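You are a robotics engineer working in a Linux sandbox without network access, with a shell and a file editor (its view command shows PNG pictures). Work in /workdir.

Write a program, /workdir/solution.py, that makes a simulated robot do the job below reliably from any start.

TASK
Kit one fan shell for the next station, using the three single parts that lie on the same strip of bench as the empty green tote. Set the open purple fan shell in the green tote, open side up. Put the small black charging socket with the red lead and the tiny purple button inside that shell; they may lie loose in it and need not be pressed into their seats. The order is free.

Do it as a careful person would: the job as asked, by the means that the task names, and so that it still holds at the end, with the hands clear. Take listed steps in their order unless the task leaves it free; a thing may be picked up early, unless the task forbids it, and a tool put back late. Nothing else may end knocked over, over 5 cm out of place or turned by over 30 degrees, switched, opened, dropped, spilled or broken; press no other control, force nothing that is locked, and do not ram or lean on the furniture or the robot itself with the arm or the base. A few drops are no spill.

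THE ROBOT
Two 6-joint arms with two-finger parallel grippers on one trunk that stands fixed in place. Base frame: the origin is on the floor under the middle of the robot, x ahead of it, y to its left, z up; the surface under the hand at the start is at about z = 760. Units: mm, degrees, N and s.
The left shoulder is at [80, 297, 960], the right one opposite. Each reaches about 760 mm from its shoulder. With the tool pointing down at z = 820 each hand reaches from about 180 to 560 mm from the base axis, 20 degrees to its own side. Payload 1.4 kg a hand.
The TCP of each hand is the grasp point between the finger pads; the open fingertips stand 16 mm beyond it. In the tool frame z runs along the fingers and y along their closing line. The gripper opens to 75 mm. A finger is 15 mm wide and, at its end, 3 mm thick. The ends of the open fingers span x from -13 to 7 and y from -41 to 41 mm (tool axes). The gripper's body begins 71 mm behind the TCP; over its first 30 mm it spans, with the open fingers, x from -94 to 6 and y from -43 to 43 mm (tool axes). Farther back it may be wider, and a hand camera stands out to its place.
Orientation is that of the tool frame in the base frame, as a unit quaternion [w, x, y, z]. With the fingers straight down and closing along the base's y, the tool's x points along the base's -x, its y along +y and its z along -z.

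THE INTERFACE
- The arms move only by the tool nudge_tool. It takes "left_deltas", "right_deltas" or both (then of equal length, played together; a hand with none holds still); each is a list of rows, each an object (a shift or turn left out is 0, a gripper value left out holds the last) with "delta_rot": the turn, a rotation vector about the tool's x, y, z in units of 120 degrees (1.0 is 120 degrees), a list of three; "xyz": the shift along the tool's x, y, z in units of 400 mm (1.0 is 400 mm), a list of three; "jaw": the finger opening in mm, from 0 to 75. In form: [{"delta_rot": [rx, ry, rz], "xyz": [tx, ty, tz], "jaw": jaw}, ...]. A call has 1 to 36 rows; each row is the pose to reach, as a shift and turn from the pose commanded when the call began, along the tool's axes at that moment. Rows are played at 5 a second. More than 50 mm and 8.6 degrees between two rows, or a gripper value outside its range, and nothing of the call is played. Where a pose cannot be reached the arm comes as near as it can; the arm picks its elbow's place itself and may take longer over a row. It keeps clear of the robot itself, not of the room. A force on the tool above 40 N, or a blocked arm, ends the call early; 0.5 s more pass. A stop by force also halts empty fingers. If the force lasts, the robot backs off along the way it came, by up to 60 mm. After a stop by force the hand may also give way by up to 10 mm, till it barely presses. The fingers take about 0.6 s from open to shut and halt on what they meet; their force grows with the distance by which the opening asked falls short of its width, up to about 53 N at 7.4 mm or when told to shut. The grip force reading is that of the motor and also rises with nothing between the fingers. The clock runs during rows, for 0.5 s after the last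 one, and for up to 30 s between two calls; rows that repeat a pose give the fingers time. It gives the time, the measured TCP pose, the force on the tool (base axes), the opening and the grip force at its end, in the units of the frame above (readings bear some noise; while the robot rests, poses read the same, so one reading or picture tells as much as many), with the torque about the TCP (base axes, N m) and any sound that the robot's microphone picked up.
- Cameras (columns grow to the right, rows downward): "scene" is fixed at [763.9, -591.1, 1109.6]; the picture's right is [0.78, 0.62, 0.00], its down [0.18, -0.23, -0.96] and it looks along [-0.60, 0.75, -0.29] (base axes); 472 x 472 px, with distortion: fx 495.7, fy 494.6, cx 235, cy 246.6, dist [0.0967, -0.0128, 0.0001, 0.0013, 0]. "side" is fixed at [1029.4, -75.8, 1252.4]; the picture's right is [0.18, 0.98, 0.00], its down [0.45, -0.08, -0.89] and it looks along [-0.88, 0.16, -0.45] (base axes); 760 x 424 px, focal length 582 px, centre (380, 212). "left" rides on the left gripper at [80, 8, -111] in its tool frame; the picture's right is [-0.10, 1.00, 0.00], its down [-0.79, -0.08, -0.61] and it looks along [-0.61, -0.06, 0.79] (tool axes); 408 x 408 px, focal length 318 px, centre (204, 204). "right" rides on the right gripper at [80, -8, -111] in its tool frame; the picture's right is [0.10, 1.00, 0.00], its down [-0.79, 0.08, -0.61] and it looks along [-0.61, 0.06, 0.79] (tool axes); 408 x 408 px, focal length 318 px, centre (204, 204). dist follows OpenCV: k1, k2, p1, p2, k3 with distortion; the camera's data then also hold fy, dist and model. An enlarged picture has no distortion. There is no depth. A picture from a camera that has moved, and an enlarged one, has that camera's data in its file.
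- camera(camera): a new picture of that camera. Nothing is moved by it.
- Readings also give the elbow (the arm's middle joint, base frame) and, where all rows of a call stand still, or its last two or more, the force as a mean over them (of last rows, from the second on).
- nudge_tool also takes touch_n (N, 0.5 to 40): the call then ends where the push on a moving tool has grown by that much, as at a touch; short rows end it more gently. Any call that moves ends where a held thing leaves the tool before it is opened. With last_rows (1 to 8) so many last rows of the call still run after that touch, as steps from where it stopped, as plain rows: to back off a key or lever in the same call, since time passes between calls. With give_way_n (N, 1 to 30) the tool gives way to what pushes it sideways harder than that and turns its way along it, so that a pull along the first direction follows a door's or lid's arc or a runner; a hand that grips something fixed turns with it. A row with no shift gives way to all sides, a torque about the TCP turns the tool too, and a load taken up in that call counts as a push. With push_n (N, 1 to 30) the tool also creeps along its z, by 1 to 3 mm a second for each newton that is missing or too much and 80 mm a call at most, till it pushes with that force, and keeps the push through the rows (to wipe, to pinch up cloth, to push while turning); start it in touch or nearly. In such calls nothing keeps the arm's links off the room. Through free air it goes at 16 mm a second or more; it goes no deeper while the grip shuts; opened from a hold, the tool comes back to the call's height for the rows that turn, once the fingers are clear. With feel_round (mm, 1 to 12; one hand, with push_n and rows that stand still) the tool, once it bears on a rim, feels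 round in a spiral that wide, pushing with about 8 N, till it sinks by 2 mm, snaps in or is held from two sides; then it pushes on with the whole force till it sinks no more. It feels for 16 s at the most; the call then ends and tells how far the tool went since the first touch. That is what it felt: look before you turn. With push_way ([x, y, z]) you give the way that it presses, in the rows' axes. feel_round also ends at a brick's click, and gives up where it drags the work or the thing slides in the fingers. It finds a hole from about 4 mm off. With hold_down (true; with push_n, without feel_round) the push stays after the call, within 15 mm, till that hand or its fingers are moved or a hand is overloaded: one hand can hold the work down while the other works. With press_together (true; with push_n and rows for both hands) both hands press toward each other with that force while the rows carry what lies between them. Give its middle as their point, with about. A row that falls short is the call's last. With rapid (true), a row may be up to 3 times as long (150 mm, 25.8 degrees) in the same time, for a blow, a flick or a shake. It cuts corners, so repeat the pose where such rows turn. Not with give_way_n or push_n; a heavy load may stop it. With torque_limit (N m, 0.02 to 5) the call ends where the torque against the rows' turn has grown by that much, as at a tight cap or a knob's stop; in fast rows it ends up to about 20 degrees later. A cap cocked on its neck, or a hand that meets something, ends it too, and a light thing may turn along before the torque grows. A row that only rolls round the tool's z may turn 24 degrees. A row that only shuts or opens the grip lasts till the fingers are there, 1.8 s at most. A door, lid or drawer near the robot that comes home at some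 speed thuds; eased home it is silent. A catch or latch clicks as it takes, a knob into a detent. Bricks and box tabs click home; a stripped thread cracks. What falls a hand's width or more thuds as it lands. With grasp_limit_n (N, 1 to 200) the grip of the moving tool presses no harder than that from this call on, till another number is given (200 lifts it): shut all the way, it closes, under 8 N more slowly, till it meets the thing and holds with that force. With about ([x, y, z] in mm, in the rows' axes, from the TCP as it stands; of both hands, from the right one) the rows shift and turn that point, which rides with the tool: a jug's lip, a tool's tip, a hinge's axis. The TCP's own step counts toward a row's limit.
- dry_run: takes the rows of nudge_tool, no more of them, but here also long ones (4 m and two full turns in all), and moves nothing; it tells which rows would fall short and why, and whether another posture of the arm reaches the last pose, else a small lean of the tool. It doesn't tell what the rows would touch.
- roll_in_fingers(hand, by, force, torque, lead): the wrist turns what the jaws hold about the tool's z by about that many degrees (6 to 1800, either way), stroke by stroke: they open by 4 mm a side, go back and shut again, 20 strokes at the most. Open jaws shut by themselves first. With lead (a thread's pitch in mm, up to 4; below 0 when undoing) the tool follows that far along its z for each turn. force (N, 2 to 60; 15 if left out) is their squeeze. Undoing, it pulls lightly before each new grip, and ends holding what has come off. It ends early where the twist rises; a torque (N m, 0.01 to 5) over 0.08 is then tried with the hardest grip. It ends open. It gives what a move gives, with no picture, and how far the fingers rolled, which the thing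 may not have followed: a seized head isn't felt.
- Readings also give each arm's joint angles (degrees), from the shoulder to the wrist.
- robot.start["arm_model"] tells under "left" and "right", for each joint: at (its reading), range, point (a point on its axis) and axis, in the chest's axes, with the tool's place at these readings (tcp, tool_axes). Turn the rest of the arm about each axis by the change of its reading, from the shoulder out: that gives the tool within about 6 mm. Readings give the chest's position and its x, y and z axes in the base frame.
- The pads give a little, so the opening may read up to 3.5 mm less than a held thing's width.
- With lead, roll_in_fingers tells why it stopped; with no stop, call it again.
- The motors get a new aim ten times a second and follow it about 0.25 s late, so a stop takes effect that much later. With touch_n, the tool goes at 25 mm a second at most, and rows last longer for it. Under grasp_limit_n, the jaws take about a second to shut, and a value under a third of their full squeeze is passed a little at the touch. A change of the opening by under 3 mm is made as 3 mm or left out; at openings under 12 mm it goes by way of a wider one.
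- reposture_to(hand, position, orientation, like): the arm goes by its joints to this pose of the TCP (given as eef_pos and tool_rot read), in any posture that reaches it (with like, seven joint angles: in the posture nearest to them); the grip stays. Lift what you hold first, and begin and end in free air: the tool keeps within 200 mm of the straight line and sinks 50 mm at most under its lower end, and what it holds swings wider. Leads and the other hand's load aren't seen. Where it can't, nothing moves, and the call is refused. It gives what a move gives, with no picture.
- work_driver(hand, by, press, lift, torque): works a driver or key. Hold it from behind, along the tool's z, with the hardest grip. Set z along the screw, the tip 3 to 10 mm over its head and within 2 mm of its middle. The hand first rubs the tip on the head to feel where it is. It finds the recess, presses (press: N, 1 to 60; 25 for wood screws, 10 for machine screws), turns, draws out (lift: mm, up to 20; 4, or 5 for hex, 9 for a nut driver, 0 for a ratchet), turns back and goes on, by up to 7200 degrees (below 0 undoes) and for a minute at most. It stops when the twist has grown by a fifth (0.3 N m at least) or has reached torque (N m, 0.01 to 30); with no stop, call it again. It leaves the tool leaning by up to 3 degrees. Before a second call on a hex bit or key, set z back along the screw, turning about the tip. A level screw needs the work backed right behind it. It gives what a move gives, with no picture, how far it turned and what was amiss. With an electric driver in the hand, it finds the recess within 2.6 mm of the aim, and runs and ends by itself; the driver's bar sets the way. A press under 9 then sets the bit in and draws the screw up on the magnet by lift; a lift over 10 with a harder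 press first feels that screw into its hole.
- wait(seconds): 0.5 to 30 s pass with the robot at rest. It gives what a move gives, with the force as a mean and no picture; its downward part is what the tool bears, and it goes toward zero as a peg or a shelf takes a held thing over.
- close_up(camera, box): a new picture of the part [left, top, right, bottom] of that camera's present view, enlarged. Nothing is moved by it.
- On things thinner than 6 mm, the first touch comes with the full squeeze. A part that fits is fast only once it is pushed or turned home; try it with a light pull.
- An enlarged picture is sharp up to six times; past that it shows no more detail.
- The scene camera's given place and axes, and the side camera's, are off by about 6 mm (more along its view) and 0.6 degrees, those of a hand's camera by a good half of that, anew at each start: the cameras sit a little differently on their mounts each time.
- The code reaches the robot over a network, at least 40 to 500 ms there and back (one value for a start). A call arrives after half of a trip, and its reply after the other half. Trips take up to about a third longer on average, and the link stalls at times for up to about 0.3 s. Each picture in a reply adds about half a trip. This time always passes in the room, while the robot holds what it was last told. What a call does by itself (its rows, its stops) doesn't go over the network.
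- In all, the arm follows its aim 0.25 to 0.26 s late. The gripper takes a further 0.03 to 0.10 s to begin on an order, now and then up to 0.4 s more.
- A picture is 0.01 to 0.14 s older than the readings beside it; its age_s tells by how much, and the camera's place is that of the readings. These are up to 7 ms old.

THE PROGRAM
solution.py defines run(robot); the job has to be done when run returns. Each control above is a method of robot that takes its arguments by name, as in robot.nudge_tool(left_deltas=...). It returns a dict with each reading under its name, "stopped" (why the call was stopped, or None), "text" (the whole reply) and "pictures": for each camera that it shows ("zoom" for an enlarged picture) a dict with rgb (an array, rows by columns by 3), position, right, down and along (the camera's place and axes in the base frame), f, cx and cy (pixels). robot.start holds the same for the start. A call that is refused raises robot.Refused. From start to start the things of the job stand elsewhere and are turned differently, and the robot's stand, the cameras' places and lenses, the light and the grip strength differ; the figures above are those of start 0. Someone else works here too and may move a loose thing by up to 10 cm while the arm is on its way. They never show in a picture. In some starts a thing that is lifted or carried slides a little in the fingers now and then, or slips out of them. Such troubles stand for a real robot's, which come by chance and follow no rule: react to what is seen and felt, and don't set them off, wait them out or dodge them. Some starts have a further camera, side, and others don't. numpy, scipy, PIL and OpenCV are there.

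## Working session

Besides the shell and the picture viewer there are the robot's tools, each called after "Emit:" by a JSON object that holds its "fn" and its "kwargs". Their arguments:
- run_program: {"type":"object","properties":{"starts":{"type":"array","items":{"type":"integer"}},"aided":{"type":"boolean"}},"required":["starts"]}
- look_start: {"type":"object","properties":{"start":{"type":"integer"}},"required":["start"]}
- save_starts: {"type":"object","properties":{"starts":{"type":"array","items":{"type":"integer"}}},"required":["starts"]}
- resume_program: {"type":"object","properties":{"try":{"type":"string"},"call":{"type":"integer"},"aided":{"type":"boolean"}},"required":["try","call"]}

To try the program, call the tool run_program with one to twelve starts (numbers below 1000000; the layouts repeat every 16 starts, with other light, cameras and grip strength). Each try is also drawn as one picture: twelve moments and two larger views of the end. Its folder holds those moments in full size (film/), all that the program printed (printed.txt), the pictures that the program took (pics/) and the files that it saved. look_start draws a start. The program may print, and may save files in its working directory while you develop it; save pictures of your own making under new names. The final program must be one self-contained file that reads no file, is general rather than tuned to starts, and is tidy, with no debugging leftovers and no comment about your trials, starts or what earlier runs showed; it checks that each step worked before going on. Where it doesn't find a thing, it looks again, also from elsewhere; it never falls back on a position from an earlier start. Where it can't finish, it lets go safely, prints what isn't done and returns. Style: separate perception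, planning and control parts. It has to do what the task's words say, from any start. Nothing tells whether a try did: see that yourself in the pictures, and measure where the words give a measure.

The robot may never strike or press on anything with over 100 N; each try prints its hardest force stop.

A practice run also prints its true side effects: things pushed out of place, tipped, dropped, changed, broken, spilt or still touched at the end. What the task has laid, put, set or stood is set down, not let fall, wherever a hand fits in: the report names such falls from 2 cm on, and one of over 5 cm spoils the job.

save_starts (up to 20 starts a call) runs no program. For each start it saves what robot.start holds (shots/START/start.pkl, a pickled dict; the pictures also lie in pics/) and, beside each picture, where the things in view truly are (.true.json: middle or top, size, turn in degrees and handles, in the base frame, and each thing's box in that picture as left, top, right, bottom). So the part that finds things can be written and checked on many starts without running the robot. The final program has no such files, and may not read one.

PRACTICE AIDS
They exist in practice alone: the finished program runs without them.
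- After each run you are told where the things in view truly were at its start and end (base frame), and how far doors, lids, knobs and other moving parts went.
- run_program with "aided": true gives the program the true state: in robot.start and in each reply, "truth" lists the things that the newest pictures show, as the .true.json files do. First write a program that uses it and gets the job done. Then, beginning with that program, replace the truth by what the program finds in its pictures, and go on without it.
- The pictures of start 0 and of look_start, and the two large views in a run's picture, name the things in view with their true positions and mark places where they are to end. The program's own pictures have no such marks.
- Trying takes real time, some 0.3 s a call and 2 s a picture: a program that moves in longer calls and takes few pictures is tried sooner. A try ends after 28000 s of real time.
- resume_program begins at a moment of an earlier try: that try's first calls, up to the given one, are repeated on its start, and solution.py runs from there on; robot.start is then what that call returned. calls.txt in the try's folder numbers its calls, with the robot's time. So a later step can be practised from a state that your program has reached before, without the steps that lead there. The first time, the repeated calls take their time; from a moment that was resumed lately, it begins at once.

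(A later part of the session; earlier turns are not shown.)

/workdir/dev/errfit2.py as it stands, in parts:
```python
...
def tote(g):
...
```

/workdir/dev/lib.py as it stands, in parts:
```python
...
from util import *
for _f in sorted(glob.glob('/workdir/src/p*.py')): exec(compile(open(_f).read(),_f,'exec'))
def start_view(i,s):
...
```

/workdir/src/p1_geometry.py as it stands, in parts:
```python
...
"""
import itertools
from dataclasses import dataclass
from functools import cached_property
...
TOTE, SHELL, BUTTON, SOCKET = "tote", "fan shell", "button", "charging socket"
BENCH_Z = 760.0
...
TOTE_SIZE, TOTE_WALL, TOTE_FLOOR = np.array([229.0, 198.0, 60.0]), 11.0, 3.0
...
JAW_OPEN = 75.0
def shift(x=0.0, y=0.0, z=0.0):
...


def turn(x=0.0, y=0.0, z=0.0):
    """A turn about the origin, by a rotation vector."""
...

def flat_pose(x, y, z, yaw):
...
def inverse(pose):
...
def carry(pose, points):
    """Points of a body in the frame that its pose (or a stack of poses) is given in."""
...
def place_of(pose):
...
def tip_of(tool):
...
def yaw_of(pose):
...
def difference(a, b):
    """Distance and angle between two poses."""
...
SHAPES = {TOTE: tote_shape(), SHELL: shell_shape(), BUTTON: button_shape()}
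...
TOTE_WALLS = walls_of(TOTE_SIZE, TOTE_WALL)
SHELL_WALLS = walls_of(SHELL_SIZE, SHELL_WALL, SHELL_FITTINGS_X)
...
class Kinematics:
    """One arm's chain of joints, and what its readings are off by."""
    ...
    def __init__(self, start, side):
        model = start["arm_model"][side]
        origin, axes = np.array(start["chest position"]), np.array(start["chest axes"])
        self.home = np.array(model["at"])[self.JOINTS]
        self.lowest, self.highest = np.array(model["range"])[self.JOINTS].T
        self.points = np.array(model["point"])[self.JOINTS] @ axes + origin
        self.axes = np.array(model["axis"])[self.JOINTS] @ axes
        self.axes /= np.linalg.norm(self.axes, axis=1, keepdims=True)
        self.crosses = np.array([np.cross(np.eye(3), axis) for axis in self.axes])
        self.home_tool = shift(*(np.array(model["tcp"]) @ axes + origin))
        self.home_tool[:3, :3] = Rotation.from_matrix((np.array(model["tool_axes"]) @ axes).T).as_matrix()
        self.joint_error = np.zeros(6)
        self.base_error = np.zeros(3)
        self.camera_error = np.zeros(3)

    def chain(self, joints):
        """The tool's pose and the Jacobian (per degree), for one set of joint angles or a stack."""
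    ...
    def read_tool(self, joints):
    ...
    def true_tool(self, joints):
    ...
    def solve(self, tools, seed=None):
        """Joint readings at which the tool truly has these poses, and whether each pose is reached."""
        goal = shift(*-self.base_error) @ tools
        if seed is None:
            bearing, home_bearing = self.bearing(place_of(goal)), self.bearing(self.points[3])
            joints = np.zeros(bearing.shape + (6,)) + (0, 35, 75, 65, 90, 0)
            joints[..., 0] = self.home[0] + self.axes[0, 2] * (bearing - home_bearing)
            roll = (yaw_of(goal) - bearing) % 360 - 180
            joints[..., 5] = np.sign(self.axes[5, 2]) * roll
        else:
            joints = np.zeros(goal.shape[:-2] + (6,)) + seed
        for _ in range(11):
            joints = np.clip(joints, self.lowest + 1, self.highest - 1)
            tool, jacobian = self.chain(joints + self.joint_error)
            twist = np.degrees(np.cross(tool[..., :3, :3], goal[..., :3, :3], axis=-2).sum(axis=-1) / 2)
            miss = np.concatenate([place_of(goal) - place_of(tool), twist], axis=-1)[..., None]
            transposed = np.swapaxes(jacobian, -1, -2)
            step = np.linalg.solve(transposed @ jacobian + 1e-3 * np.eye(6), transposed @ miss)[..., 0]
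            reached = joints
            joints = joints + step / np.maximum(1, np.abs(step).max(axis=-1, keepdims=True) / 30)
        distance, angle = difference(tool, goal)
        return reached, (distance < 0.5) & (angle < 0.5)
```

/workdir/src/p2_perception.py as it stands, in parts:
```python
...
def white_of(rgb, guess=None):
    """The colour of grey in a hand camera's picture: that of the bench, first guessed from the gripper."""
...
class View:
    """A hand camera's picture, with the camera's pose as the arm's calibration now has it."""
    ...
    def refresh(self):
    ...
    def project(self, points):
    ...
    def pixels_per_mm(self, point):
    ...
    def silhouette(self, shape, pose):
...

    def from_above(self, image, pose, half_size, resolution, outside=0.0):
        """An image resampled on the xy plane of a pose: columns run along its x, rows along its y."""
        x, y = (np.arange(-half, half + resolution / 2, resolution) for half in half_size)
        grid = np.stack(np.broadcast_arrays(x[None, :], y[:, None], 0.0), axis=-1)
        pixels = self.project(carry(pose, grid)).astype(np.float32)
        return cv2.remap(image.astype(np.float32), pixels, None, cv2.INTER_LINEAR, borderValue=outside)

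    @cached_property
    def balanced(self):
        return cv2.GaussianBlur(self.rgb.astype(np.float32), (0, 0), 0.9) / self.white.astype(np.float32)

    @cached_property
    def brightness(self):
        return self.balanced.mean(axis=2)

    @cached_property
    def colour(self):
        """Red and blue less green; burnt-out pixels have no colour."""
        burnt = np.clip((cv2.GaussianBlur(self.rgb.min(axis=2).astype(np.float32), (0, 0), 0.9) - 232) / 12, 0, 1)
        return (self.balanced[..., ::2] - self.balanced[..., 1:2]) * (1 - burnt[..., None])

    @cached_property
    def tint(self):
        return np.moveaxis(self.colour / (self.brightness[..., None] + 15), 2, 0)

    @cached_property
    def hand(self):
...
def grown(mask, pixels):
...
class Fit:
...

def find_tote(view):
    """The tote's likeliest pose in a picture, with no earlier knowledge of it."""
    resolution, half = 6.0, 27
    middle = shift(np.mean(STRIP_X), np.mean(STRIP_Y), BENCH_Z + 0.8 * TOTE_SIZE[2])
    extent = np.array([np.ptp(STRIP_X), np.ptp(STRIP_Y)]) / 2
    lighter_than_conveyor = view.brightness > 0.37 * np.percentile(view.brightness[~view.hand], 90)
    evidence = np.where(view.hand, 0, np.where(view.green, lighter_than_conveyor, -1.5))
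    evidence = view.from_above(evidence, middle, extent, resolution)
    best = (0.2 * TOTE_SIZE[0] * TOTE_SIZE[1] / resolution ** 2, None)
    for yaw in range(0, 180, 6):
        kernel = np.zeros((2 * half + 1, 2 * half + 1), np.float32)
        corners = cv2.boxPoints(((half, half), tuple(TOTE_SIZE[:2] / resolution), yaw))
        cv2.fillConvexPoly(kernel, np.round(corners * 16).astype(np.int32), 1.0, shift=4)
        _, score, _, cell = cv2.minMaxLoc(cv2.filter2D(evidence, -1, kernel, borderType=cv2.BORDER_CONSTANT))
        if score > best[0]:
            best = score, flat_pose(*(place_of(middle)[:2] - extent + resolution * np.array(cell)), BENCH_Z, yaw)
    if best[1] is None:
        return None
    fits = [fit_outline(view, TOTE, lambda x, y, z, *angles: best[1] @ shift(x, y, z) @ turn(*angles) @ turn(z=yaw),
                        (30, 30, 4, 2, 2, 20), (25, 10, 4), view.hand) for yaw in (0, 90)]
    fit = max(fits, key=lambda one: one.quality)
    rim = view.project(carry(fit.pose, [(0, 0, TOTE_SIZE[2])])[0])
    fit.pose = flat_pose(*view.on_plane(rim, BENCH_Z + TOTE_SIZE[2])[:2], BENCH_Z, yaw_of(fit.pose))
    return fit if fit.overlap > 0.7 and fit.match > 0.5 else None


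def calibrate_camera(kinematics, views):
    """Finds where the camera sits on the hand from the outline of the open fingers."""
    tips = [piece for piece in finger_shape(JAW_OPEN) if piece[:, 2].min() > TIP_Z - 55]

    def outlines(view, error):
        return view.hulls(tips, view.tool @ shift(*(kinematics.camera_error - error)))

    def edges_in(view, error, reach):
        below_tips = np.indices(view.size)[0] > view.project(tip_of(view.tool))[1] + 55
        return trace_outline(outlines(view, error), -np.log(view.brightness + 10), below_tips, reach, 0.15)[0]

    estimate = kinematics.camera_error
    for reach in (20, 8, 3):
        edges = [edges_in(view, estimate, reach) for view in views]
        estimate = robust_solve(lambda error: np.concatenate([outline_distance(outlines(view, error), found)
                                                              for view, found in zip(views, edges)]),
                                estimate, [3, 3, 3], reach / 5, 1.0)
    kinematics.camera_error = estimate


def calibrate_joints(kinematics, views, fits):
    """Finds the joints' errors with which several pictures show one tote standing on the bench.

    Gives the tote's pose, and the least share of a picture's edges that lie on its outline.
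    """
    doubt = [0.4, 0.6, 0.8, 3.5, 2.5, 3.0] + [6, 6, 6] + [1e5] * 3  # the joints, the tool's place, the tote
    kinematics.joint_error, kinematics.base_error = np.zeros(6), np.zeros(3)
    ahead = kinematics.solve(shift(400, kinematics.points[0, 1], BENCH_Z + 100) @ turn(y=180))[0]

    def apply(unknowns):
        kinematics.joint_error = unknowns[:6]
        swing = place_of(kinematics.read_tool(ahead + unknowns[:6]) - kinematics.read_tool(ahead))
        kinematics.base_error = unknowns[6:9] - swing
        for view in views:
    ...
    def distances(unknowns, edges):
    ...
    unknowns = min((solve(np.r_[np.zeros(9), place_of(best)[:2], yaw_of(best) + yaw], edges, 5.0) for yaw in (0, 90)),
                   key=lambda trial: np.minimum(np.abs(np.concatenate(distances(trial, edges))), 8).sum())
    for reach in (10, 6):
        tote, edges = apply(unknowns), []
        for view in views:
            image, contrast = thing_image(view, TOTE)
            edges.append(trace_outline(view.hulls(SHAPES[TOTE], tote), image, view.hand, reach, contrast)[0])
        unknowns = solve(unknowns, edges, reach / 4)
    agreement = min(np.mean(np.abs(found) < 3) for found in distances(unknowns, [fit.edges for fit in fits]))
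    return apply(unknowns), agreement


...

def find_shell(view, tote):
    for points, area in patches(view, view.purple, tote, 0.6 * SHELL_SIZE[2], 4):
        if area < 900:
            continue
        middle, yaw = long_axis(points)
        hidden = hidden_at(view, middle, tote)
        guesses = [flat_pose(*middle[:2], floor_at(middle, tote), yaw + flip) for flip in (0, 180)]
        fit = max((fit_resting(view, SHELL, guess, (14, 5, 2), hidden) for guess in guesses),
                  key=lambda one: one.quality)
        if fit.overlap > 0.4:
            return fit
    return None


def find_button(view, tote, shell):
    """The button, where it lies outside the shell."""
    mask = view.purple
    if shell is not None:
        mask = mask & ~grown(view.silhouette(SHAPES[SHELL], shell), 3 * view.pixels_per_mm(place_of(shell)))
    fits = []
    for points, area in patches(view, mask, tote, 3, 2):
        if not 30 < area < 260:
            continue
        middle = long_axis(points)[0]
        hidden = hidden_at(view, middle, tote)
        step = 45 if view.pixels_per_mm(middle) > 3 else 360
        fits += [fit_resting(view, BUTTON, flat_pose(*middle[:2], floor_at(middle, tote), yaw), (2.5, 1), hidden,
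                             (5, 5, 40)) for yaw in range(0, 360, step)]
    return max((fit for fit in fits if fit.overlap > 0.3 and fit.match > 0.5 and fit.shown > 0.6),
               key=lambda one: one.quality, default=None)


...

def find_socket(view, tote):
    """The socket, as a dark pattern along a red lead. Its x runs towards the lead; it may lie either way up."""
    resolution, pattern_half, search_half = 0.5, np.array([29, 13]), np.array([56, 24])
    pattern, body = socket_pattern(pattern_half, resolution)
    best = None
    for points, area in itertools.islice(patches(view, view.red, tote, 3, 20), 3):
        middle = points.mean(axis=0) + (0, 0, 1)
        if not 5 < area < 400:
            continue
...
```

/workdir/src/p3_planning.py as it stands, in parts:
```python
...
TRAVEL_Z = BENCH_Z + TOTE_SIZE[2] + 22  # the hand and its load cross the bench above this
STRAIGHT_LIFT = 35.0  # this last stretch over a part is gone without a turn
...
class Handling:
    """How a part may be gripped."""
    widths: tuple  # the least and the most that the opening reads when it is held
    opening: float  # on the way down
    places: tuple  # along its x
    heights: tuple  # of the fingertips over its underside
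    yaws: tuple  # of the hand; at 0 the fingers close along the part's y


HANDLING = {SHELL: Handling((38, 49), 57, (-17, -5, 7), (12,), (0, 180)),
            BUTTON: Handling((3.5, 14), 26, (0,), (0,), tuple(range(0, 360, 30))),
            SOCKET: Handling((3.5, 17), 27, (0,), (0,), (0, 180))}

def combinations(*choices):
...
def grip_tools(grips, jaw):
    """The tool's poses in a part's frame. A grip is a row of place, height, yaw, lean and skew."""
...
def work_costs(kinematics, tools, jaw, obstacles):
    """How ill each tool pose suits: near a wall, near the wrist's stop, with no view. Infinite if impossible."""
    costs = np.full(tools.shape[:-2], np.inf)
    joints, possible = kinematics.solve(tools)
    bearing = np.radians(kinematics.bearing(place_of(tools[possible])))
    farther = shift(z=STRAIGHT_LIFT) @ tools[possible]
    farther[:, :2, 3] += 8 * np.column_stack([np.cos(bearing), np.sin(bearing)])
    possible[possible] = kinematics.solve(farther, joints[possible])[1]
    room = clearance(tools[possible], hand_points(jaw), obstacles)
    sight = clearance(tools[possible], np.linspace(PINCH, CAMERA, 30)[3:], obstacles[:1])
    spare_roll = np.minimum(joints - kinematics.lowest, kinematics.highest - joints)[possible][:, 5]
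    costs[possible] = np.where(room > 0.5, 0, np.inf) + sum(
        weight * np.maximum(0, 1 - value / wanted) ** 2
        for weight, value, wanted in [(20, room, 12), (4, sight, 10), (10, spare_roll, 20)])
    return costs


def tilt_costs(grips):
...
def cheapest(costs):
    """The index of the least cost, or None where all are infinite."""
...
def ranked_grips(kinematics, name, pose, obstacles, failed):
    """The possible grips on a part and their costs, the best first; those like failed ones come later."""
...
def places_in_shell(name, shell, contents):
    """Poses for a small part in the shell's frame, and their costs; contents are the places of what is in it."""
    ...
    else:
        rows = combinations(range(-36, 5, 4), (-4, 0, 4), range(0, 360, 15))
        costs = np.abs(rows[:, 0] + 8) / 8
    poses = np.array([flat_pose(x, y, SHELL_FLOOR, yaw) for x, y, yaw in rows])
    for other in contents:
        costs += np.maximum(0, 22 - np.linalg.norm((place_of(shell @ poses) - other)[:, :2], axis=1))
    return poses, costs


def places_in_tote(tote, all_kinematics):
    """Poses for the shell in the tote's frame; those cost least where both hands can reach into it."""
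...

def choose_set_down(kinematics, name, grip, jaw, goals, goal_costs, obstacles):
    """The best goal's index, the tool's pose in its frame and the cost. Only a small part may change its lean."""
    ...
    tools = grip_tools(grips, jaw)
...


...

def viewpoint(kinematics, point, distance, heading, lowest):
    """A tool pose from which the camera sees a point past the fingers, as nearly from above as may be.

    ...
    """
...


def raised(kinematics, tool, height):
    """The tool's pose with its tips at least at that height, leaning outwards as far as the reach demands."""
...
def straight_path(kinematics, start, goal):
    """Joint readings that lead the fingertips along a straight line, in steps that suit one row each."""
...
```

View /workdir/view/a.png

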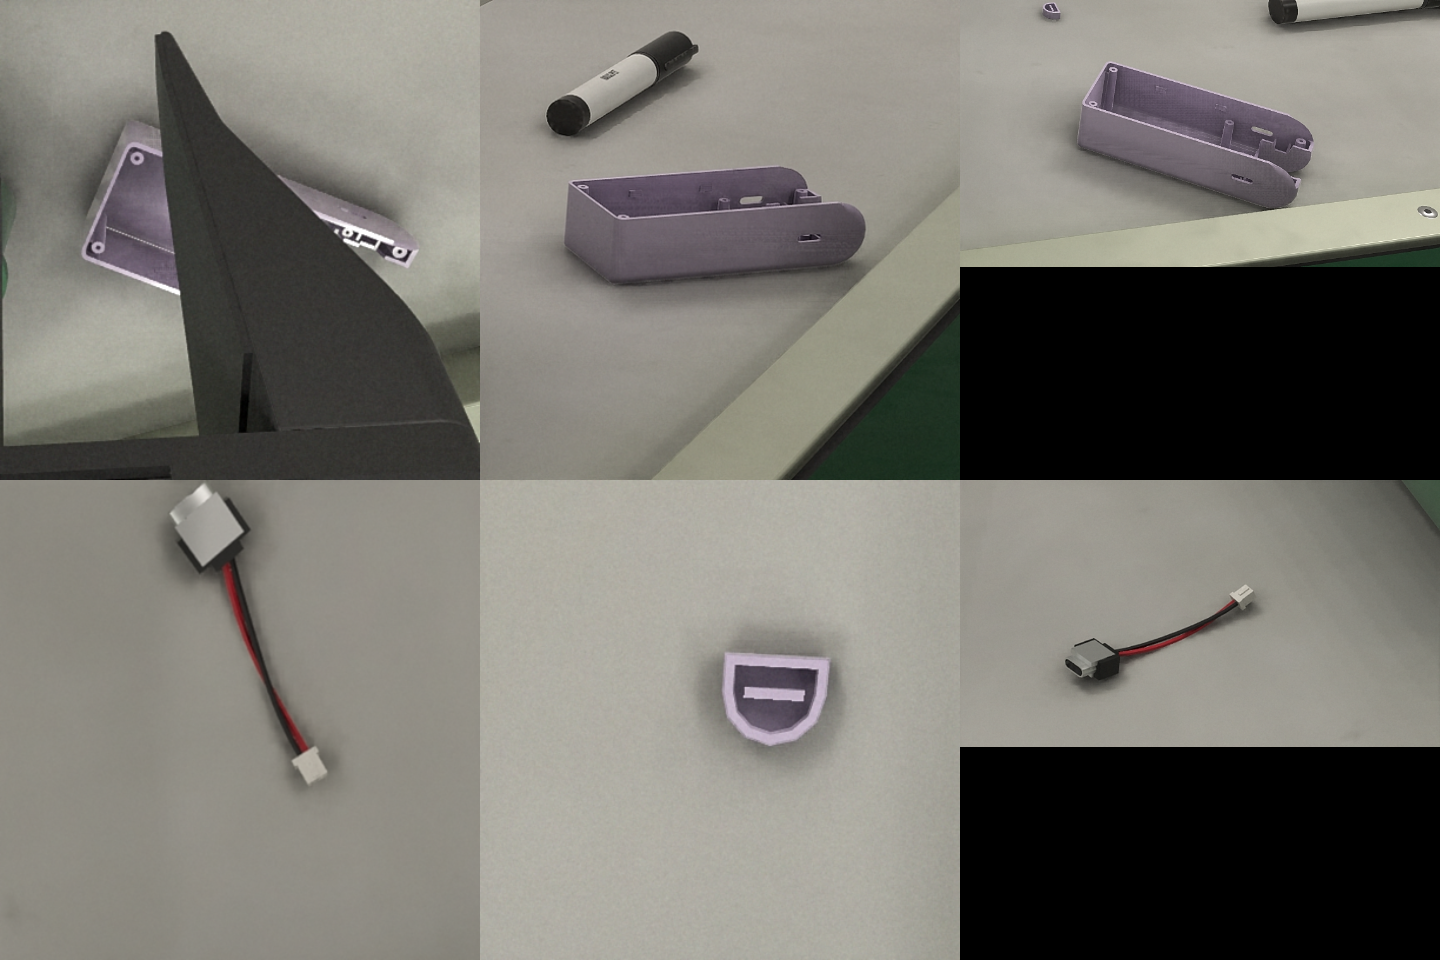

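```bash
cd /workdir && python - <<'E'
p='src/p3_planning.py';s=open(p).read()
s=s.replace('''    yaws: tuple  # of the hand; at 0 the fingers close along the part's y
''','''    yaws: tuple  # of the hand; at 0 the fingers close along the part's y
    tilts: tuple  # at which it may be set down
''')
s=s.replace('''(12,), (0, 180)),''','''(12,), (0, 180), (0,)),''').replace("tuple(range(0, 360, 30))),","tuple(range(0, 360, 30)), (-20, -10, 0, 10, 20)),").replace("(0,), (0,), (0, 180))}","(0,), (0,), (0, 180), (-15, -5, 0, 5, 15))}")
s=s.replace("[(20, room, 12),","[(20, room, 10),")
s=s.replace('''combinations(range(-36, 5, 4), (-4, 0, 4), range(0, 360, 15))
        costs = np.abs(rows[:, 0] + 8) / 8''','''combinations(range(-34, 3, 4), (0,), range(0, 360, 30))
        costs = np.abs(rows[:, 0] + 4) / 6''').replace("np.maximum(0, 22 -","np.maximum(0, 19 -")
a=s.index("def choose_set_down");b=s.index("def viewpoint")
s=s[:a]+'''def choose_set_down(kinematics, name, grip, goals, goal_costs, obstacles):
    """For a part held by this grip: the best goal's index, the tool's pose in its frame, and the cost."""
    handling = HANDLING[name]
    grips = combinations(*grip[:3, None], grip[3] + handling.tilts, (-8, -4, 0, 4, 8))
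    tools = grip_tools(grips, handling.width)
    costs = work_costs(kinematics, goals[:, None] @ tools, handling.width + 3, obstacles)
    costs += goal_costs[:, None] + tilt_costs(grips) + ((grips[:, 3] - grip[3]) / 7) ** 2
    best = cheapest(costs)
    return best and (best[0], tools[best[1]], costs[best])


def choose_grip(kinematics, name, grips, grip_costs, goals, goal_costs, obstacles):
    """Of the ranked grips, the one that serves best for both picking the part up and setting it down."""
    kinds = np.sort(np.unique(grips[:, 2:4], axis=0, return_index=True)[1])[:20]
    set_downs = [choose_set_down(kinematics, name, grip, goals, goal_costs, obstacles) for grip in grips[kinds]]
    best = cheapest(grip_costs[kinds] + [set_down[2] if set_down else np.inf for set_down in set_downs])
    return best and grips[kinds[best]]


'''+s[b:]
s=s.replace("    widths: tuple  # the least and the most that the opening reads when it is held\n","    width: float  # between the fingers\n").replace("Handling((38, 49),","Handling(44,").replace("Handling((3.5, 14),","Handling(10,").replace("Handling((3.5, 17),","Handling(12,")
open(p,'w').write(s)
E
cat > src/p4_control.py <<'E'
# ======================================================================================================
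# Control
# ======================================================================================================

FRICTION_LAG = np.array([0.25, 0.8, 0.5, 0.3, 0.5, 0.3])  # how far each joint stops short of its command
GRIP_FORCE = 20.0
MOST_ROWS = 36


class Setback(Exception):
    """A step that didn't work."""


class Arm:
    """Moves one arm by its calibrated kinematics, and takes its pictures."""

    def __init__(self, robot, side):
        self.robot, self.side, self.reading = robot, side, robot.start
        self.kinematics = Kinematics(robot.start, side)
        self.white = white_of(robot.start["pictures"][side]["rgb"])
        self.slack = np.zeros(6)  # the command less the reading, for each joint
        self.calibrated = False

    @property
    def joints(self):
        return np.array(self.reading[f"{self.side}_joint angles"])[Kinematics.JOINTS]

    @property
    def tool(self):
        return self.kinematics.true_tool(self.joints)

    @property
    def jaw(self):
        return self.reading[f"{self.side}_grip_width"]

    def view_of(self, picture):
        return View(picture, self.kinematics, self.joints, self.jaw, self.white)

    def look(self):
        picture = self.robot.camera(camera=self.side)["pictures"][self.side]
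        self.white = white_of(picture["rgb"], self.white)
        return self.view_of(picture)

    def look_closely(self, point, radius):
        """An enlarged picture of what lies within that radius of a point."""
        frame = View(self.robot.start["pictures"][self.side], self.kinematics, self.kinematics.home, 0, self.white)
        frame.joints = self.joints
        frame.refresh()
        half = int(min(max(radius * frame.pixels_per_mm(point), frame.size[0] / 12), frame.size[0] / 2))
        column, row = (int(np.clip(at, half, frame.size[0] - half)) for at in frame.project(point))
        reply = self.robot.close_up(camera=self.side, box=[column - half, row - half, column + half, row + half])
        return self.view_of(reply["pictures"]["zoom"])

    def play(self, rows, **options):
        self.reading = self.robot.nudge_tool(**{f"{self.side}_deltas": rows}, **options)
        if self.reading["stopped"]:
            self.slack = np.zeros(6)
            raise Setback(self.reading["stopped"])

    def set_jaw(self, opening, rows=1):
        self.play([{"jaw": float(min(opening, JAW_OPEN))}] * rows, grasp_limit_n=GRIP_FORCE)

    def glide(self, tool):
        """One straight move, with the command led on by what friction holds each joint back."""
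        goal, reached = self.kinematics.solve(tool)
        if not reached:
            raise Setback(f"the {self.side} arm can't reach {np.round(tip_of(tool))}")
        path = straight_path(self.kinematics, self.joints, goal)
        for part in np.array_split(path, -(-len(path) // (MOST_ROWS - 1))):
            slack, commands = self.slack, []
            for joints, step in zip(part, np.diff(np.vstack([self.joints, part]), axis=0)):
                slack = np.where(np.abs(step) * len(part) > 0.1, np.sign(step) * FRICTION_LAG, slack)
                commands.append(joints + slack)
            poses = self.kinematics.read_tool(np.array([self.joints + self.slack, *commands, commands[-1]]))
            self.play([{"xyz": (place_of(pose) / 400).tolist(),
                        "delta_rot": (Rotation.from_matrix(pose[:3, :3]).as_rotvec(degrees=True) / 120).tolist()}
                       for pose in inverse(poses[0]) @ poses[1:]])
            self.slack = np.clip(commands[-1] - self.joints, -FRICTION_LAG, FRICTION_LAG)

    def miss(self, tool):
        return tip_of(self.tool) - tip_of(tool)

    def move(self, tool, within=6.0):
        """Moves, and corrects till the fingertips are that near their place, seen from above."""
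        for _ in range(4):
            self.glide(tool)
            if np.linalg.norm(self.miss(tool) * (1, 1, 0.4)) < within:
                break

    def rise(self, height):
        """Takes the fingertips up to that height, the first stretch without any turn."""
        straight = shift(z=STRAIGHT_LIFT) @ self.tool
        if tip_of(self.tool)[2] < BENCH_Z + STRAIGHT_LIFT and self.kinematics.solve(straight)[1]:
            self.glide(straight)
        if tip_of(self.tool)[2] < height - 8:
            self.move(raised(self.kinematics, self.tool, height))

    def travel(self, tool, height):
        """Goes to a pose, or to above it, with the fingertips never under that height."""
        self.rise(height)
        self.move(raised(self.kinematics, tool, height), 10)

    def park(self):
        place = shift(250, 420 * np.sign(self.kinematics.points[0, 1]), BENCH_Z + 200) @ turn(y=180)
        if difference(self.tool, place)[0] > 30:
            self.travel(place, TRAVEL_Z)

    def touch_down(self, tool):
        """Steps down at a pose's place till the hand or its load rests. Gives how far above the pose that is."""
        step, stalled = 3.0, 0
        while stalled < 2 and self.miss(tool)[2] > -15:
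            height = self.miss(tool)[2]
            self.glide(shift(z=-step) @ (self.tool if stalled else shift(z=height) @ tool))
            stalled = stalled + 1 if height - self.miss(tool)[2] < 0.4 * step else 0
        return self.miss(tool)[2]
E
python - <<'E'
import pickle
L=pickle.load(open('/workdir/runs/005_start0/log.pkl','rb'))
o=[l for l in L if l[1]=='go'][3][5]
print({k:v for k,v in o.items() if k.startswith('right')})
E
```

```text
{'right_eef_pos': [414.3, -125.4, 875.2], 'right_tool_rot': [0.137, 0.699, -0.698, 0.077], 'right_contact_force': [0.1, -0.9, 0.4], 'right_mean force': [-0.24, -0.25, 0.63], 'right_wrist_torque': [0.08, 0.03, -0.03], 'right_grip_width': 30.0, 'right_finger_force': 0.1, 'right_joint angles': [35.9, 50.2, 0.0, 62.0, 82.1, 101.1, -52.8], 'right_elbow': [240.1, -169.1, 1128.9], "right joints allow a turn about the tool's z of": [180.0, -60.0]}
```

```bash
cd /workdir && python - <<'E'
p='src/p1_geometry.py';s=open(p).read()
a=s.index("        for _ in range(11):")
s=s[:a]+'''        for _ in range(11):
            reached = np.clip(joints, self.lowest + 1, self.highest - 1)
            tool, step = self.step_towards(goal, reached + self.joint_error)
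            joints = reached + step / np.maximum(1, np.abs(step).max(axis=-1, keepdims=True) / 30)
        distance, angle = difference(tool, goal)
        return reached, (distance < 0.5) & (angle < 0.5)

    def step_towards(self, goal, joints):
        """The tool's pose at these joint angles, and the change of them that leads towards a goal."""
        tool, jacobian = self.chain(joints)
        twist = np.degrees(np.cross(tool[..., :3, :3], goal[..., :3, :3], axis=-2).sum(axis=-1) / 2)
        miss = np.concatenate([place_of(goal) - place_of(tool), twist], axis=-1)[..., None]
        transposed = np.swapaxes(jacobian, -1, -2)
        return tool, np.linalg.solve(transposed @ jacobian + 1e-3 * np.eye(6), transposed @ miss)[..., 0]

    def joints_in(self, reading):
        """The joint angles of a reading, made finer by its tool pose."""
        joints = np.array(reading[f"{self.side}_joint angles"])[self.JOINTS]
        tool = shift(*reading[f"{self.side}_eef_pos"])
        tool[:3, :3] = Rotation.from_quat(np.roll(reading[f"{self.side}_tool_rot"], -1)).as_matrix()
        return joints + self.step_towards(tool, joints)[1]
'''
s=s.replace('''        model = start["arm_model"][side]
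''','''        self.side, model = side, start["arm_model"][side]
''')
open(p,'w').write(s)
p='src/p4_control.py';s=open(p).read()
s=s.replace('''np.array(self.reading[f"{self.side}_joint angles"])[Kinematics.JOINTS]''','self.kinematics.joints_in(self.reading)')
s=s.replace('''        frame = View(self.robot.start["pictures"][self.side], self.kinematics, self.kinematics.home, 0, self.white)
        frame.joints = self.joints
''','''        frame = copy.copy(self.start_view)
        frame.joints = self.joints
''').replace('''        self.calibrated = False
''','''        self.start_view = self.view_of(robot.start["pictures"][side])
        self.calibrated = False
''')
open(p,'w').write(s)
p='src/p1_geometry.py';s=open(p).read();s=s.replace("import itertools\n","import copy\nimport itertools\n");open(p,'w').write(s)

p='src/p2_perception.py';s=open(p).read()
s=s.replace('''    @cached_property
    def red(self):''','''    @cached_property
    def light_green(self):
        """The green that is lighter than the conveyor's."""
        return self.green & (self.brightness > 0.37 * np.percentile(self.brightness[~self.hand], 90))

    @cached_property
    def before_tote(self):
        """The pixels at which the hand or the shell may hide the tote."""
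        return self.hand | grown(self.purple, 3)

    @cached_property
    def red(self):''')
s=s.replace('''    lighter_than_conveyor = view.brightness > 0.37 * np.percentile(view.brightness[~view.hand], 90)
    evidence = np.where(view.hand, 0, np.where(view.green, lighter_than_conveyor, -1.5))
''','''    evidence = np.where(view.before_tote, 0, np.where(view.green, view.light_green, -1.5))
''').replace("(25, 10, 4), view.hand) for yaw","(25, 10, 4), view.before_tote) for yaw")
s=s.replace('''def calibrate_camera(''','''def tote_has_moved(view, tote):
    """Whether a picture lacks green where the tote should be, or has it beside the tote."""
    scale = view.pixels_per_mm(place_of(tote) + (0, 0, TOTE_SIZE[2]))
    expected = view.silhouette(SHAPES[TOTE], tote)
    lacking = ~grown(~expected, 14 * scale) & (view.tint[0] > -0.04) & ~view.before_tote
    stray = view.light_green & ~grown(expected, 14 * scale)
    middle = flat_pose(*place_of(tote)[:2], BENCH_Z + TOTE_SIZE[2] / 2, 0)
    return any(view.from_above(~grown(~mask, 3), middle, (260, 260), 5).sum() * 5 ** 2 > 900 for mask in (lacking, stray))


def calibrate_camera(''')
a=s.index("def calibrate_joints");b=s.index("    doubt = [0.4")
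s=s[:a]+'''def calibrate_joints(kinematics, views, fits):
    """Finds the joints' errors with which several pictures show one tote on the bench, and gives its pose."""
'''+s[b:]
s=s.replace('''    agreement = min(np.mean(np.abs(found) < 3) for found in distances(unknowns, [fit.edges for fit in fits]))
    return apply(unknowns), agreement
''','''    return apply(unknowns)
''')
s+='''

def find(view, name, tote):
    if name == TOTE:
        return find_tote(view)
    if name == SOCKET:
        return find_socket(view, tote)
    shell = find_shell(view, tote)
    return shell if name == SHELL else find_button(view, tote, shell and shell.pose)
'''
open(p,'w').write(s)
E
cat > src/p5_job.py <<'E'
# ======================================================================================================
# The job
# ======================================================================================================

PARTS = (SHELL, BUTTON, SOCKET)
FAR, NEAR = 330.0, 235.0  # the camera's distance for searching and for measuring
CLOSE_UP = {SHELL: ((0, 0, 14), 75), BUTTON: ((0, 0, 3), 30), SOCKET: ((20, 0, 3), 48)}  # middle and radius
SEARCH_SPOTS = [np.array([430.0, y, BENCH_Z]) for y in (0, 210, -210, 420, -420)]
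MOST_SETBACKS = 12


class Kitting:
    def __init__(self, robot):
        self.arms = [Arm(robot, side) for side in ("left", "right")]
        self.arm = min(self.arms, key=lambda arm: abs(arm.tool[1, 3]))
        self.poses = {}  # where each thing was seen last
        self.looked_at = []
        self.done = set()
        self.failed_grips = []
        self.picked_at = None  # the tool's pose where the part now in the hand was gripped

    @property
    def obstacles(self):
        return [(self.poses[TOTE], TOTE_WALLS), (self.poses[SHELL], SHELL_WALLS)]

    # ---- finding things

    def use(self, arm):
        if arm is not self.arm or not arm.calibrated:
            self.arms[1 - self.arms.index(arm)].park()
        self.arm = arm
        if not arm.calibrated:
            self.calibrate()

    def arms_for(self, point):
        return sorted(self.arms, key=lambda arm: np.linalg.norm(point - arm.kinematics.points[0]) - 40 * (arm is self.arm))

    def look_at(self, point, distance, heading=0):
        height = TRAVEL_Z + 20 * (self.picked_at is not None)
        tool = viewpoint(self.arm.kinematics, point, distance, heading, height)
        if tool is None:
            raise Setback(f"the {self.arm.side} hand can't look at {np.round(point)}")
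        self.arm.travel(tool, height)
        self.looked_at.append(point)
        return self.arm.look()

    def calibrate(self):
        """Calibrates the arm on pictures of the tote; the first and the last show whether it has stood still."""
        self.search(TOTE)
        views = [self.look_at(place_of(self.poses[TOTE]), FAR + 20, heading) for heading in (0, -80, 80, 0)]
        fits = [find_tote(view) for view in views]
        if not all(fits) or difference(fits[0].pose, fits[-1].pose)[0] > 10:
            raise Setback("the tote didn't show the same in all pictures")
        calibrate_camera(self.arm.kinematics, views)
        self.poses[TOTE] = calibrate_joints(self.arm.kinematics, views, fits)
        self.arm.calibrated = True

    def spots_for(self, name):
        """Where to look for a thing, and from which heading: at its last place, then all along the strip."""
        def order(spot):
            return (any(np.linalg.norm(spot - point) < 130 for point in self.looked_at),
                    abs(spot[1]), self.arms_for(spot)[0] is not self.arm)

        if name in self.poses:
            yield from ((place_of(self.poses[name]), heading) for heading in (0, 70, -70))
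        for heading in (0, 70, -70):
            yield from ((spot, heading) for spot in sorted(SEARCH_SPOTS, key=order))

    def search(self, name):
        for spot, heading in self.spots_for(name):
            if name != TOTE and self.picked_at is None:
                self.use(self.arms_for(spot)[0])
            fit = find(self.look_at(spot, FAR, heading), name, self.poses.get(TOTE))
            if fit:
                self.poses[name] = fit.pose
                return
        raise Setback(f"the {name} is nowhere to be seen")

    def tote_in_place(self, view):
        """Whether the tote still stands where it stood. If not, it is found anew."""
        if not tote_has_moved(view, self.poses[TOTE]):
            return True
        old = self.poses[TOTE]
        self.search(TOTE)
        self.search(TOTE)
        if SHELL in self.done:
            self.poses[SHELL] = shift(*place_of(self.poses[TOTE] - old)) @ self.poses[SHELL]
        return False

    def follow(self, name):
        """Measures a part again in a close-up. Tells whether it lies about where it lay."""
        old, (middle, radius) = self.poses[name], CLOSE_UP[name]
        view = self.arm.look_closely(carry(old, [middle])[0], radius)
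        fit = find(view, name, self.poses[TOTE])
        if fit is None:
            return False
        if difference(fit.pose, old)[0] > 18:
            self.poses[name] = fit.pose
            return False
        turned = (yaw_of(fit.pose) - yaw_of(old) + 90) % 180 - 90
        self.poses[name] = flat_pose(*place_of(fit.pose), yaw_of(old) + turned * (name != BUTTON and abs(turned) < 20))
        return True

    def measure(self, name):
        """Finds a part and measures it from near by."""
        for heading in (0, 0, 50, -50):
            if name in self.poses:
                middle, radius = CLOSE_UP[name]
                point = carry(self.poses[name], [middle])[0]
                view = self.look_at(point, NEAR, heading)
                if not self.tote_in_place(view):
                    continue
                fit = find(view, name, self.poses[TOTE])
                point = carry(fit.pose, [middle])[0] if fit else point
                fit = find(self.arm.look_closely(point, radius), name, self.poses[TOTE])
                if fit:
                    self.poses[name] = flat_pose(*place_of(fit.pose), yaw_of(fit.pose))
                    if fit.shown > 0.7:
                        return
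                    continue
            self.search(name)
        raise Setback(f"the {name} couldn't be measured")

    # ---- moving a part

    def goals_for(self, name):
        """What a part goes into, its possible poses in that thing's frame, and their costs."""
        if name == SHELL:
            return TOTE, *places_in_tote(self.poses[TOTE], [arm.kinematics for arm in self.arms])
        contents = [place_of(self.poses[other]) for other in self.done - {SHELL}]
        return SHELL, *places_in_shell(name, self.poses[SHELL], contents)

    def plan_grip(self, name):
        holder, goals, goal_costs = self.goals_for(name)
        obstacles = self.obstacles[:1 if name == SHELL else 2]
        for arm in self.arms_for(place_of(self.poses[name])):
            grips, costs = ranked_grips(arm.kinematics, name, self.poses[name], obstacles, self.failed_grips)
            grip = choose_grip(arm.kinematics, name, grips, costs, self.poses[holder] @ goals, goal_costs, obstacles)
            if grip is not None:
                self.use(arm)
                return grip
        raise Setback(f"no hand can grip the {name}")

    def pick(self, name, grip):
        arm, handling = self.arm, HANDLING[name]
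        held = grip_tools(grip, handling.opening)[0]

        def over(height):
            return shift(z=height) @ self.poses[name] @ held

        def follow():
            if not self.follow(name):
                raise Setback(f"the {name} isn't where it was")

        arm.travel(over(0), TRAVEL_Z)
        if not self.tote_in_place(arm.look()):
            raise Setback("the tote has been moved")
        follow()
        self.failed_grips.append(over(0))
        arm.move(over(STRAIGHT_LIFT), 4)
        follow()
        arm.set_jaw(handling.opening)
        if name == SHELL:
            arm.move(over(24), 2)
            arm.move(over(0), 4)
        else:
            arm.move(over(13), 2)
            for _ in range(3):
                arm.kinematics.base_error[2] -= arm.touch_down(over(0))
                if not self.follow(name) or np.all(np.abs(arm.miss(over(0)) @ arm.tool[:3, :2]) < (2.5, 3.5)):
                    break
                arm.move(over(8), 1.5)
        arm.set_jaw(0, 2)
        if not 0.3 * handling.width < arm.jaw < handling.width + 5:
            arm.set_jaw(handling.opening)
            raise Setback(f"the fingers missed the {name}")
        self.picked_at = arm.tool
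        self.failed_grips.pop()

    def put(self, name, grip):
        arm, height = self.arm, TRAVEL_Z + grip[1]
        for _ in range(4):
            holder, goals, costs = self.goals_for(name)
            choice = choose_set_down(arm.kinematics, name, grip, self.poses[holder] @ goals, costs,
                                     self.obstacles[:1 if name == SHELL else 2])
            if choice is None:
                raise Setback(f"the hand can't reach into the {holder}")
            goal, held = goals[choice[0]], choice[1]
            arm.travel(self.poses[holder] @ goal @ held, height)
            if self.tote_in_place(arm.look()):
                if holder == TOTE or self.follow(SHELL):
                    break
                self.measure(SHELL)
        else:
            raise Setback(f"the {holder} wasn't found under the hand")

        def over(height):
            return shift(z=height) @ self.poses[holder] @ goal @ held

        arm.move(over(STRAIGHT_LIFT), 4)
        if holder == SHELL:
            if not self.follow(SHELL):
                raise Setback(f"the {SHELL} isn't where it was")
            arm.move(over(STRAIGHT_LIFT - 4), 1.5)
        arm.move(over(10), 3)
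        arm.touch_down(over(0))
        arm.set_jaw(arm.jaw + (12 if name == SHELL else 6), 2)
        self.picked_at = None
        self.poses[name] = self.poses[holder] @ goal
        arm.rise(TRAVEL_Z)
        arm.set_jaw(JAW_OPEN)
        self.done.add(name)

    def let_go(self):
        """Sets what the hand still holds back down where it was gripped, and takes the open hand up."""
        arm, back, self.picked_at = self.arm, self.picked_at, None
        if back is not None and arm.jaw > 3:
            arm.travel(back, TRAVEL_Z + 20)
            arm.move(shift(z=STRAIGHT_LIFT) @ back)
            arm.move(shift(z=12) @ back)
            arm.touch_down(back)
            arm.set_jaw(arm.jaw + 12, 2)
        arm.rise(TRAVEL_Z)
        arm.set_jaw(JAW_OPEN)

    def inspect(self):
        self.measure(SHELL)

    def work(self):
        for fit in sorted(filter(None, (find_tote(arm.start_view) for arm in self.arms)), key=lambda fit: fit.shown):
            self.poses[TOTE] = fit.pose
        setbacks = 0
        while setbacks < MOST_SETBACKS and (missing := [name for name in PARTS if name not in self.done]):
            try:
                self.use(self.arm)
                self.measure(missing[0])
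                grip = self.plan_grip(missing[0])
                self.pick(missing[0], grip)
                self.put(missing[0], grip)
                self.inspect()
            except Setback as setback:
                print(f"Setback: {setback}")
                setbacks += 1
                self.let_go()
        self.arm.park()


def run(robot):
    job = Kitting(robot)
    job.work()
    print("Not done:", [name for name in PARTS if name not in job.done])
E
cat > dev/tail.py <<'E'


# ---- development hooks (not part of the final program)
import pickle, time, traceback, functools, sys
_LOG=[];_OUT=open('out.txt','w');_S={}
MOST_SETBACKS=int(__SETBACKS__)
np.set_printoptions(suppress=True,linewidth=200)
def _p(*a): print(f"{_S.get('clock',0):6.1f}",*a,file=_OUT,flush=True)
def _fmt(x):
    if isinstance(x,Fit): return f"Fit({_fmt(x.pose)} m{x.match:.2f} o{x.overlap:.2f} s{x.shown:.2f})"
    if isinstance(x,np.ndarray): return f"<{place_of(x).round(1).tolist()} y{yaw_of(x):.0f} t{np.degrees(np.arccos(min(1,abs(x[2,2])))):.0f}>" if x.shape==(4,4) else str(x.round(1).tolist()) if x.size<10 else '[..]'
    if isinstance(x,View): return f"v{getattr(x,'n','?')}"
    if isinstance(x,Arm): return x.side
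    if isinstance(x,(Kitting,Kinematics)): return ''
    if isinstance(x,float): return f"{x:.2f}"
    if isinstance(x,(list,tuple)): return '('+','.join(map(_fmt,x))+')' if len(x)<6 else '(..)'
    return str(x)
def _trace(owner,name,before=False,args=True):
    f=owner[name] if isinstance(owner,dict) else getattr(owner,name)
    @functools.wraps(f)
    def g(*a,**k):
        s=' '.join(map(_fmt,a)) if args else ''
        if before: _p('>>',name,s)
        r=f(*a,**k)
        if not before: _p('  ',name,s,'->',_fmt(r))
        return r
    if isinstance(owner,dict): owner[name]=g
    else: setattr(owner,name,g)
class _Proxy:
    def __init__(s,r): s._r=r;s.start=r.start;s.Refused=r.Refused;_S['n']=0
    def __getattr__(s,name):
        def call(**k):
            o=getattr(s._r,name)(**k);_S['n']+=1
            if 'clock' in o: _S['clock']=o['clock']
            if o.get('truth'):
                t=o['truth'];t=t['things'] if isinstance(t,dict) else t
                new={x['name']:(x['centre'],x.get('yaw')) for x in t if x['centre'][0]<720 and x['name'] in('fan shell','passed tote','small button','charging socket')}
                T=_S.setdefault('T',{})
                for n_,v in new.items():
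                    if T.get(n_)!=v: _p('        TRUE',n_,v)
                T.update(new)
            if o.get('stopped'): _p('   STOP',_S['n'],o['stopped'])
            for key in o:
                if 'sound' in key or 'heard' in key: _p('   SOUND',key,o[key])
            return o
        return call
_vo=Arm.view_of
def _view_of(s,p):
    v=_vo(s,p);v.n=_S['n'];K=s.kinematics
    _LOG.append(dict(kind='view',n=v.n,side=s.side,pic={k:x for k,x in p.items() if k!='rgb'},joints=v.joints,jaw=v.jaw,white=v.white,err=(K.joint_error.copy(),K.base_error.copy(),K.camera_error.copy()),
      poses=dict(getattr(_S.get('job'),'poses',{})),done=set(getattr(_S.get('job'),'done',())),truth=dict(_S.get('T',{})),stack=[(f.f_code.co_name,f.f_locals.get('name')) for f,_ in traceback.walk_stack(None) if f.f_locals.get('self') is _S.get('job') and 'self' in f.f_locals]))
    return v
Arm.view_of=_view_of
_gl=Arm.glide
def _glide(s,tool,*a,**k):
    q0,s0=s.joints,s.slack.copy()
    try: return _gl(s,tool,*a,**k)
    finally:
        g=s.kinematics.solve(tool)[0]
        _LOG.append(dict(kind='glide',n=_S['n'],side=s.side,q0=q0,s0=s0,goal=g,q1=s.joints,s1=s.slack.copy(),miss=s.miss(tool),caller=sys._getframe(1).f_code.co_name,F=s.reading[s.side+'_contact_force']))
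        _p('        g',_S['n'],s.side[0],tip_of(tool).round(1),'miss',s.miss(tool).round(1),'F',s.reading[s.side+'_contact_force'],'w',s.jaw)
Arm.glide=_glide
_ki=Kitting.__init__
def _kinit(s,r): _S['job']=s;_ki(s,r)
Kitting.__init__=_kinit
_si=Setback.__init__
def _sinit(s,*a): _si(s,*a);_p('!! SETBACK',_S['n'],*a)
Setback.__init__=_sinit
for _n in __BEFORE__: _trace(Kitting,_n,True)
for _n in ('touch_down',): _trace(Arm,_n)
_sj=Arm.set_jaw
def _set_jaw(s,*a,**k): _sj(s,*a,**k);_p('   jaw',_S['n'],a[0],'->',s.jaw,s.reading[s.side+'_finger_force'])
Arm.set_jaw=_set_jaw
for _n in __AFTER__: _trace(globals(),_n)
for _n in ('choose_grip','calibrate_joints'): _trace(globals(),_n,args=False)
_run=run
def run(robot):
    t=time.time();c=time.process_time()
    try: _run(_Proxy(robot))
    except Exception: traceback.print_exc(file=sys.stdout);traceback.print_exc(file=_OUT)
    finally:
        for a in _S['job'].arms: K=a.kinematics;_p('calib',a.side,K.joint_error.round(1),K.base_error.round(1),K.camera_error.round(1))
        _p('END calls',_S['n'],'real',round(time.time()-t),'cpu',round(time.process_time()-c))
        st={k:v for k,v in robot.start.items() if k!='pictures'}
        pickle.dump((st,_LOG),open('log.pkl','wb'));_OUT.close()
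E
cat > build.py <<'E'
import glob,sys,re
src='\n\n'.join(open(f).read() for f in sorted(glob.glob('/workdir/src/p*.py')))
if len(sys.argv)>1 and sys.argv[1]!='final':
    t=open('/workdir/dev/tail.py').read()
    has=lambda ns:repr(tuple(n for n in ns if f'def {n}(' in src))
    t=t.replace('__SETBACKS__',sys.argv[1]).replace('__BEFORE__',has(('calibrate','search','measure','pick','put','let_go','inspect','right_shell','drag_clear')))
    t=t.replace('__AFTER__',has(('find_tote','find_shell','find_button','find_socket','tote_has_moved','find_in_shell','button_in_shell','socket_in_shell','held_shell','open_side_up','track')))
    src+=t
    if len(sys.argv)>2: src+=open(sys.argv[2]).read()
open('/workdir/solution.py','w').write(src);compile(src,'s','exec');print(len(src.splitlines()),'lines')
E
python build.py 3
```

```text
1345 lines
```

Emit:
{"fn": "run_program", "kwargs": {"starts": [1], "aided": true}}

```text
start 1: the program ran to its end; ended at 251 s after 170 calls; force stops 0; side effects: none; picture: runs/007_start1/film.png
truly, at the start (base frame, mm): fan shell middle [386.0, 260.0, 774.0], turned 53.0 degrees; passed tote middle [320.0, 63.0, 790.0], turned -91.0 degrees; charging socket middle [441.0, -146.0, 764.0], turned 130.0 degrees; small button middle [345.0, 360.0, 762.0], turned -123.0 degrees; socket lead middle [426.0, -117.0, 763.0], turned to -0.0 degrees (shut 0.0, open 105.0); marker pen middle [365.0, 500.0, 769.0], turned 90.0 degrees; kitchen scale middle [385.0, -300.0, 769.0], turned -90.0 degrees; kitchen scale tare button middle [299.0, -355.0, 779.0], slid to -0.0 (shut 0.0, open 2.0)
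truly, at the end (base frame, mm): fan shell middle [326.0, 48.0, 777.0], turned -137.0 degrees; passed tote middle [320.0, 63.0, 790.0], turned -91.0 degrees; charging socket middle [351.0, 72.0, 770.0], turned -138.0 degrees; small button middle [332.0, 56.0, 768.0], turned -40.0 degrees; kitchen scale tare button middle [299.0, -355.0, 779.0], slid to -0.0 (shut 0.0, open 2.0); counting dish middle [320.0, -472.0, 775.0], turned 93.0 degrees; marker pen middle [365.0, 500.0, 769.0], turned 90.0 degrees; kitchen scale middle [385.0, -300.0, 769.0], turned -90.0 degrees; third left spares cabinet drawer middle [450.0, -616.0, 841.0], slid to 0.0 (shut 0.0, open 109.0); bottom left spares cabinet drawer middle [450.0, -616.0, 783.0], slid to 0.0 (shut 0.0, open 109.0); socket lead middle [322.0, 57.0, 768.0], turned to 1.3 degrees (shut 0.0, open 105.0); top drawer unit drawer middle [356.0, -580.0, 560.0], slid to 0.0 (shut 0.0, open 165.0)
truly, parts that move: socket lead turns from 0 (shut) to 105 (open) degrees: -0 at the start, -0.1 to 1.3 on the way, 1.3 at the end; kitchen scale tare button slides from 0 (shut) to 2 (open) mm: -0 at the start, -0 to -0 on the way, -0 at the end; top drawer unit drawer slides from 0 (shut) to 165 (open) mm: 0 at the start, 0 to 0 on the way, 0 at the end; bottom left spares cabinet drawer slides from 0 (shut) to 109 (open) mm: 0 at the start, 0 to 0 on the way, 0 at the end; third left spares cabinet drawer slides from 0 (shut) to 109 (open) mm: 0 at the start, 0 to 0 on the way, 0 at the end
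Setback: the fan shell isn't where it was
Not done: []
```

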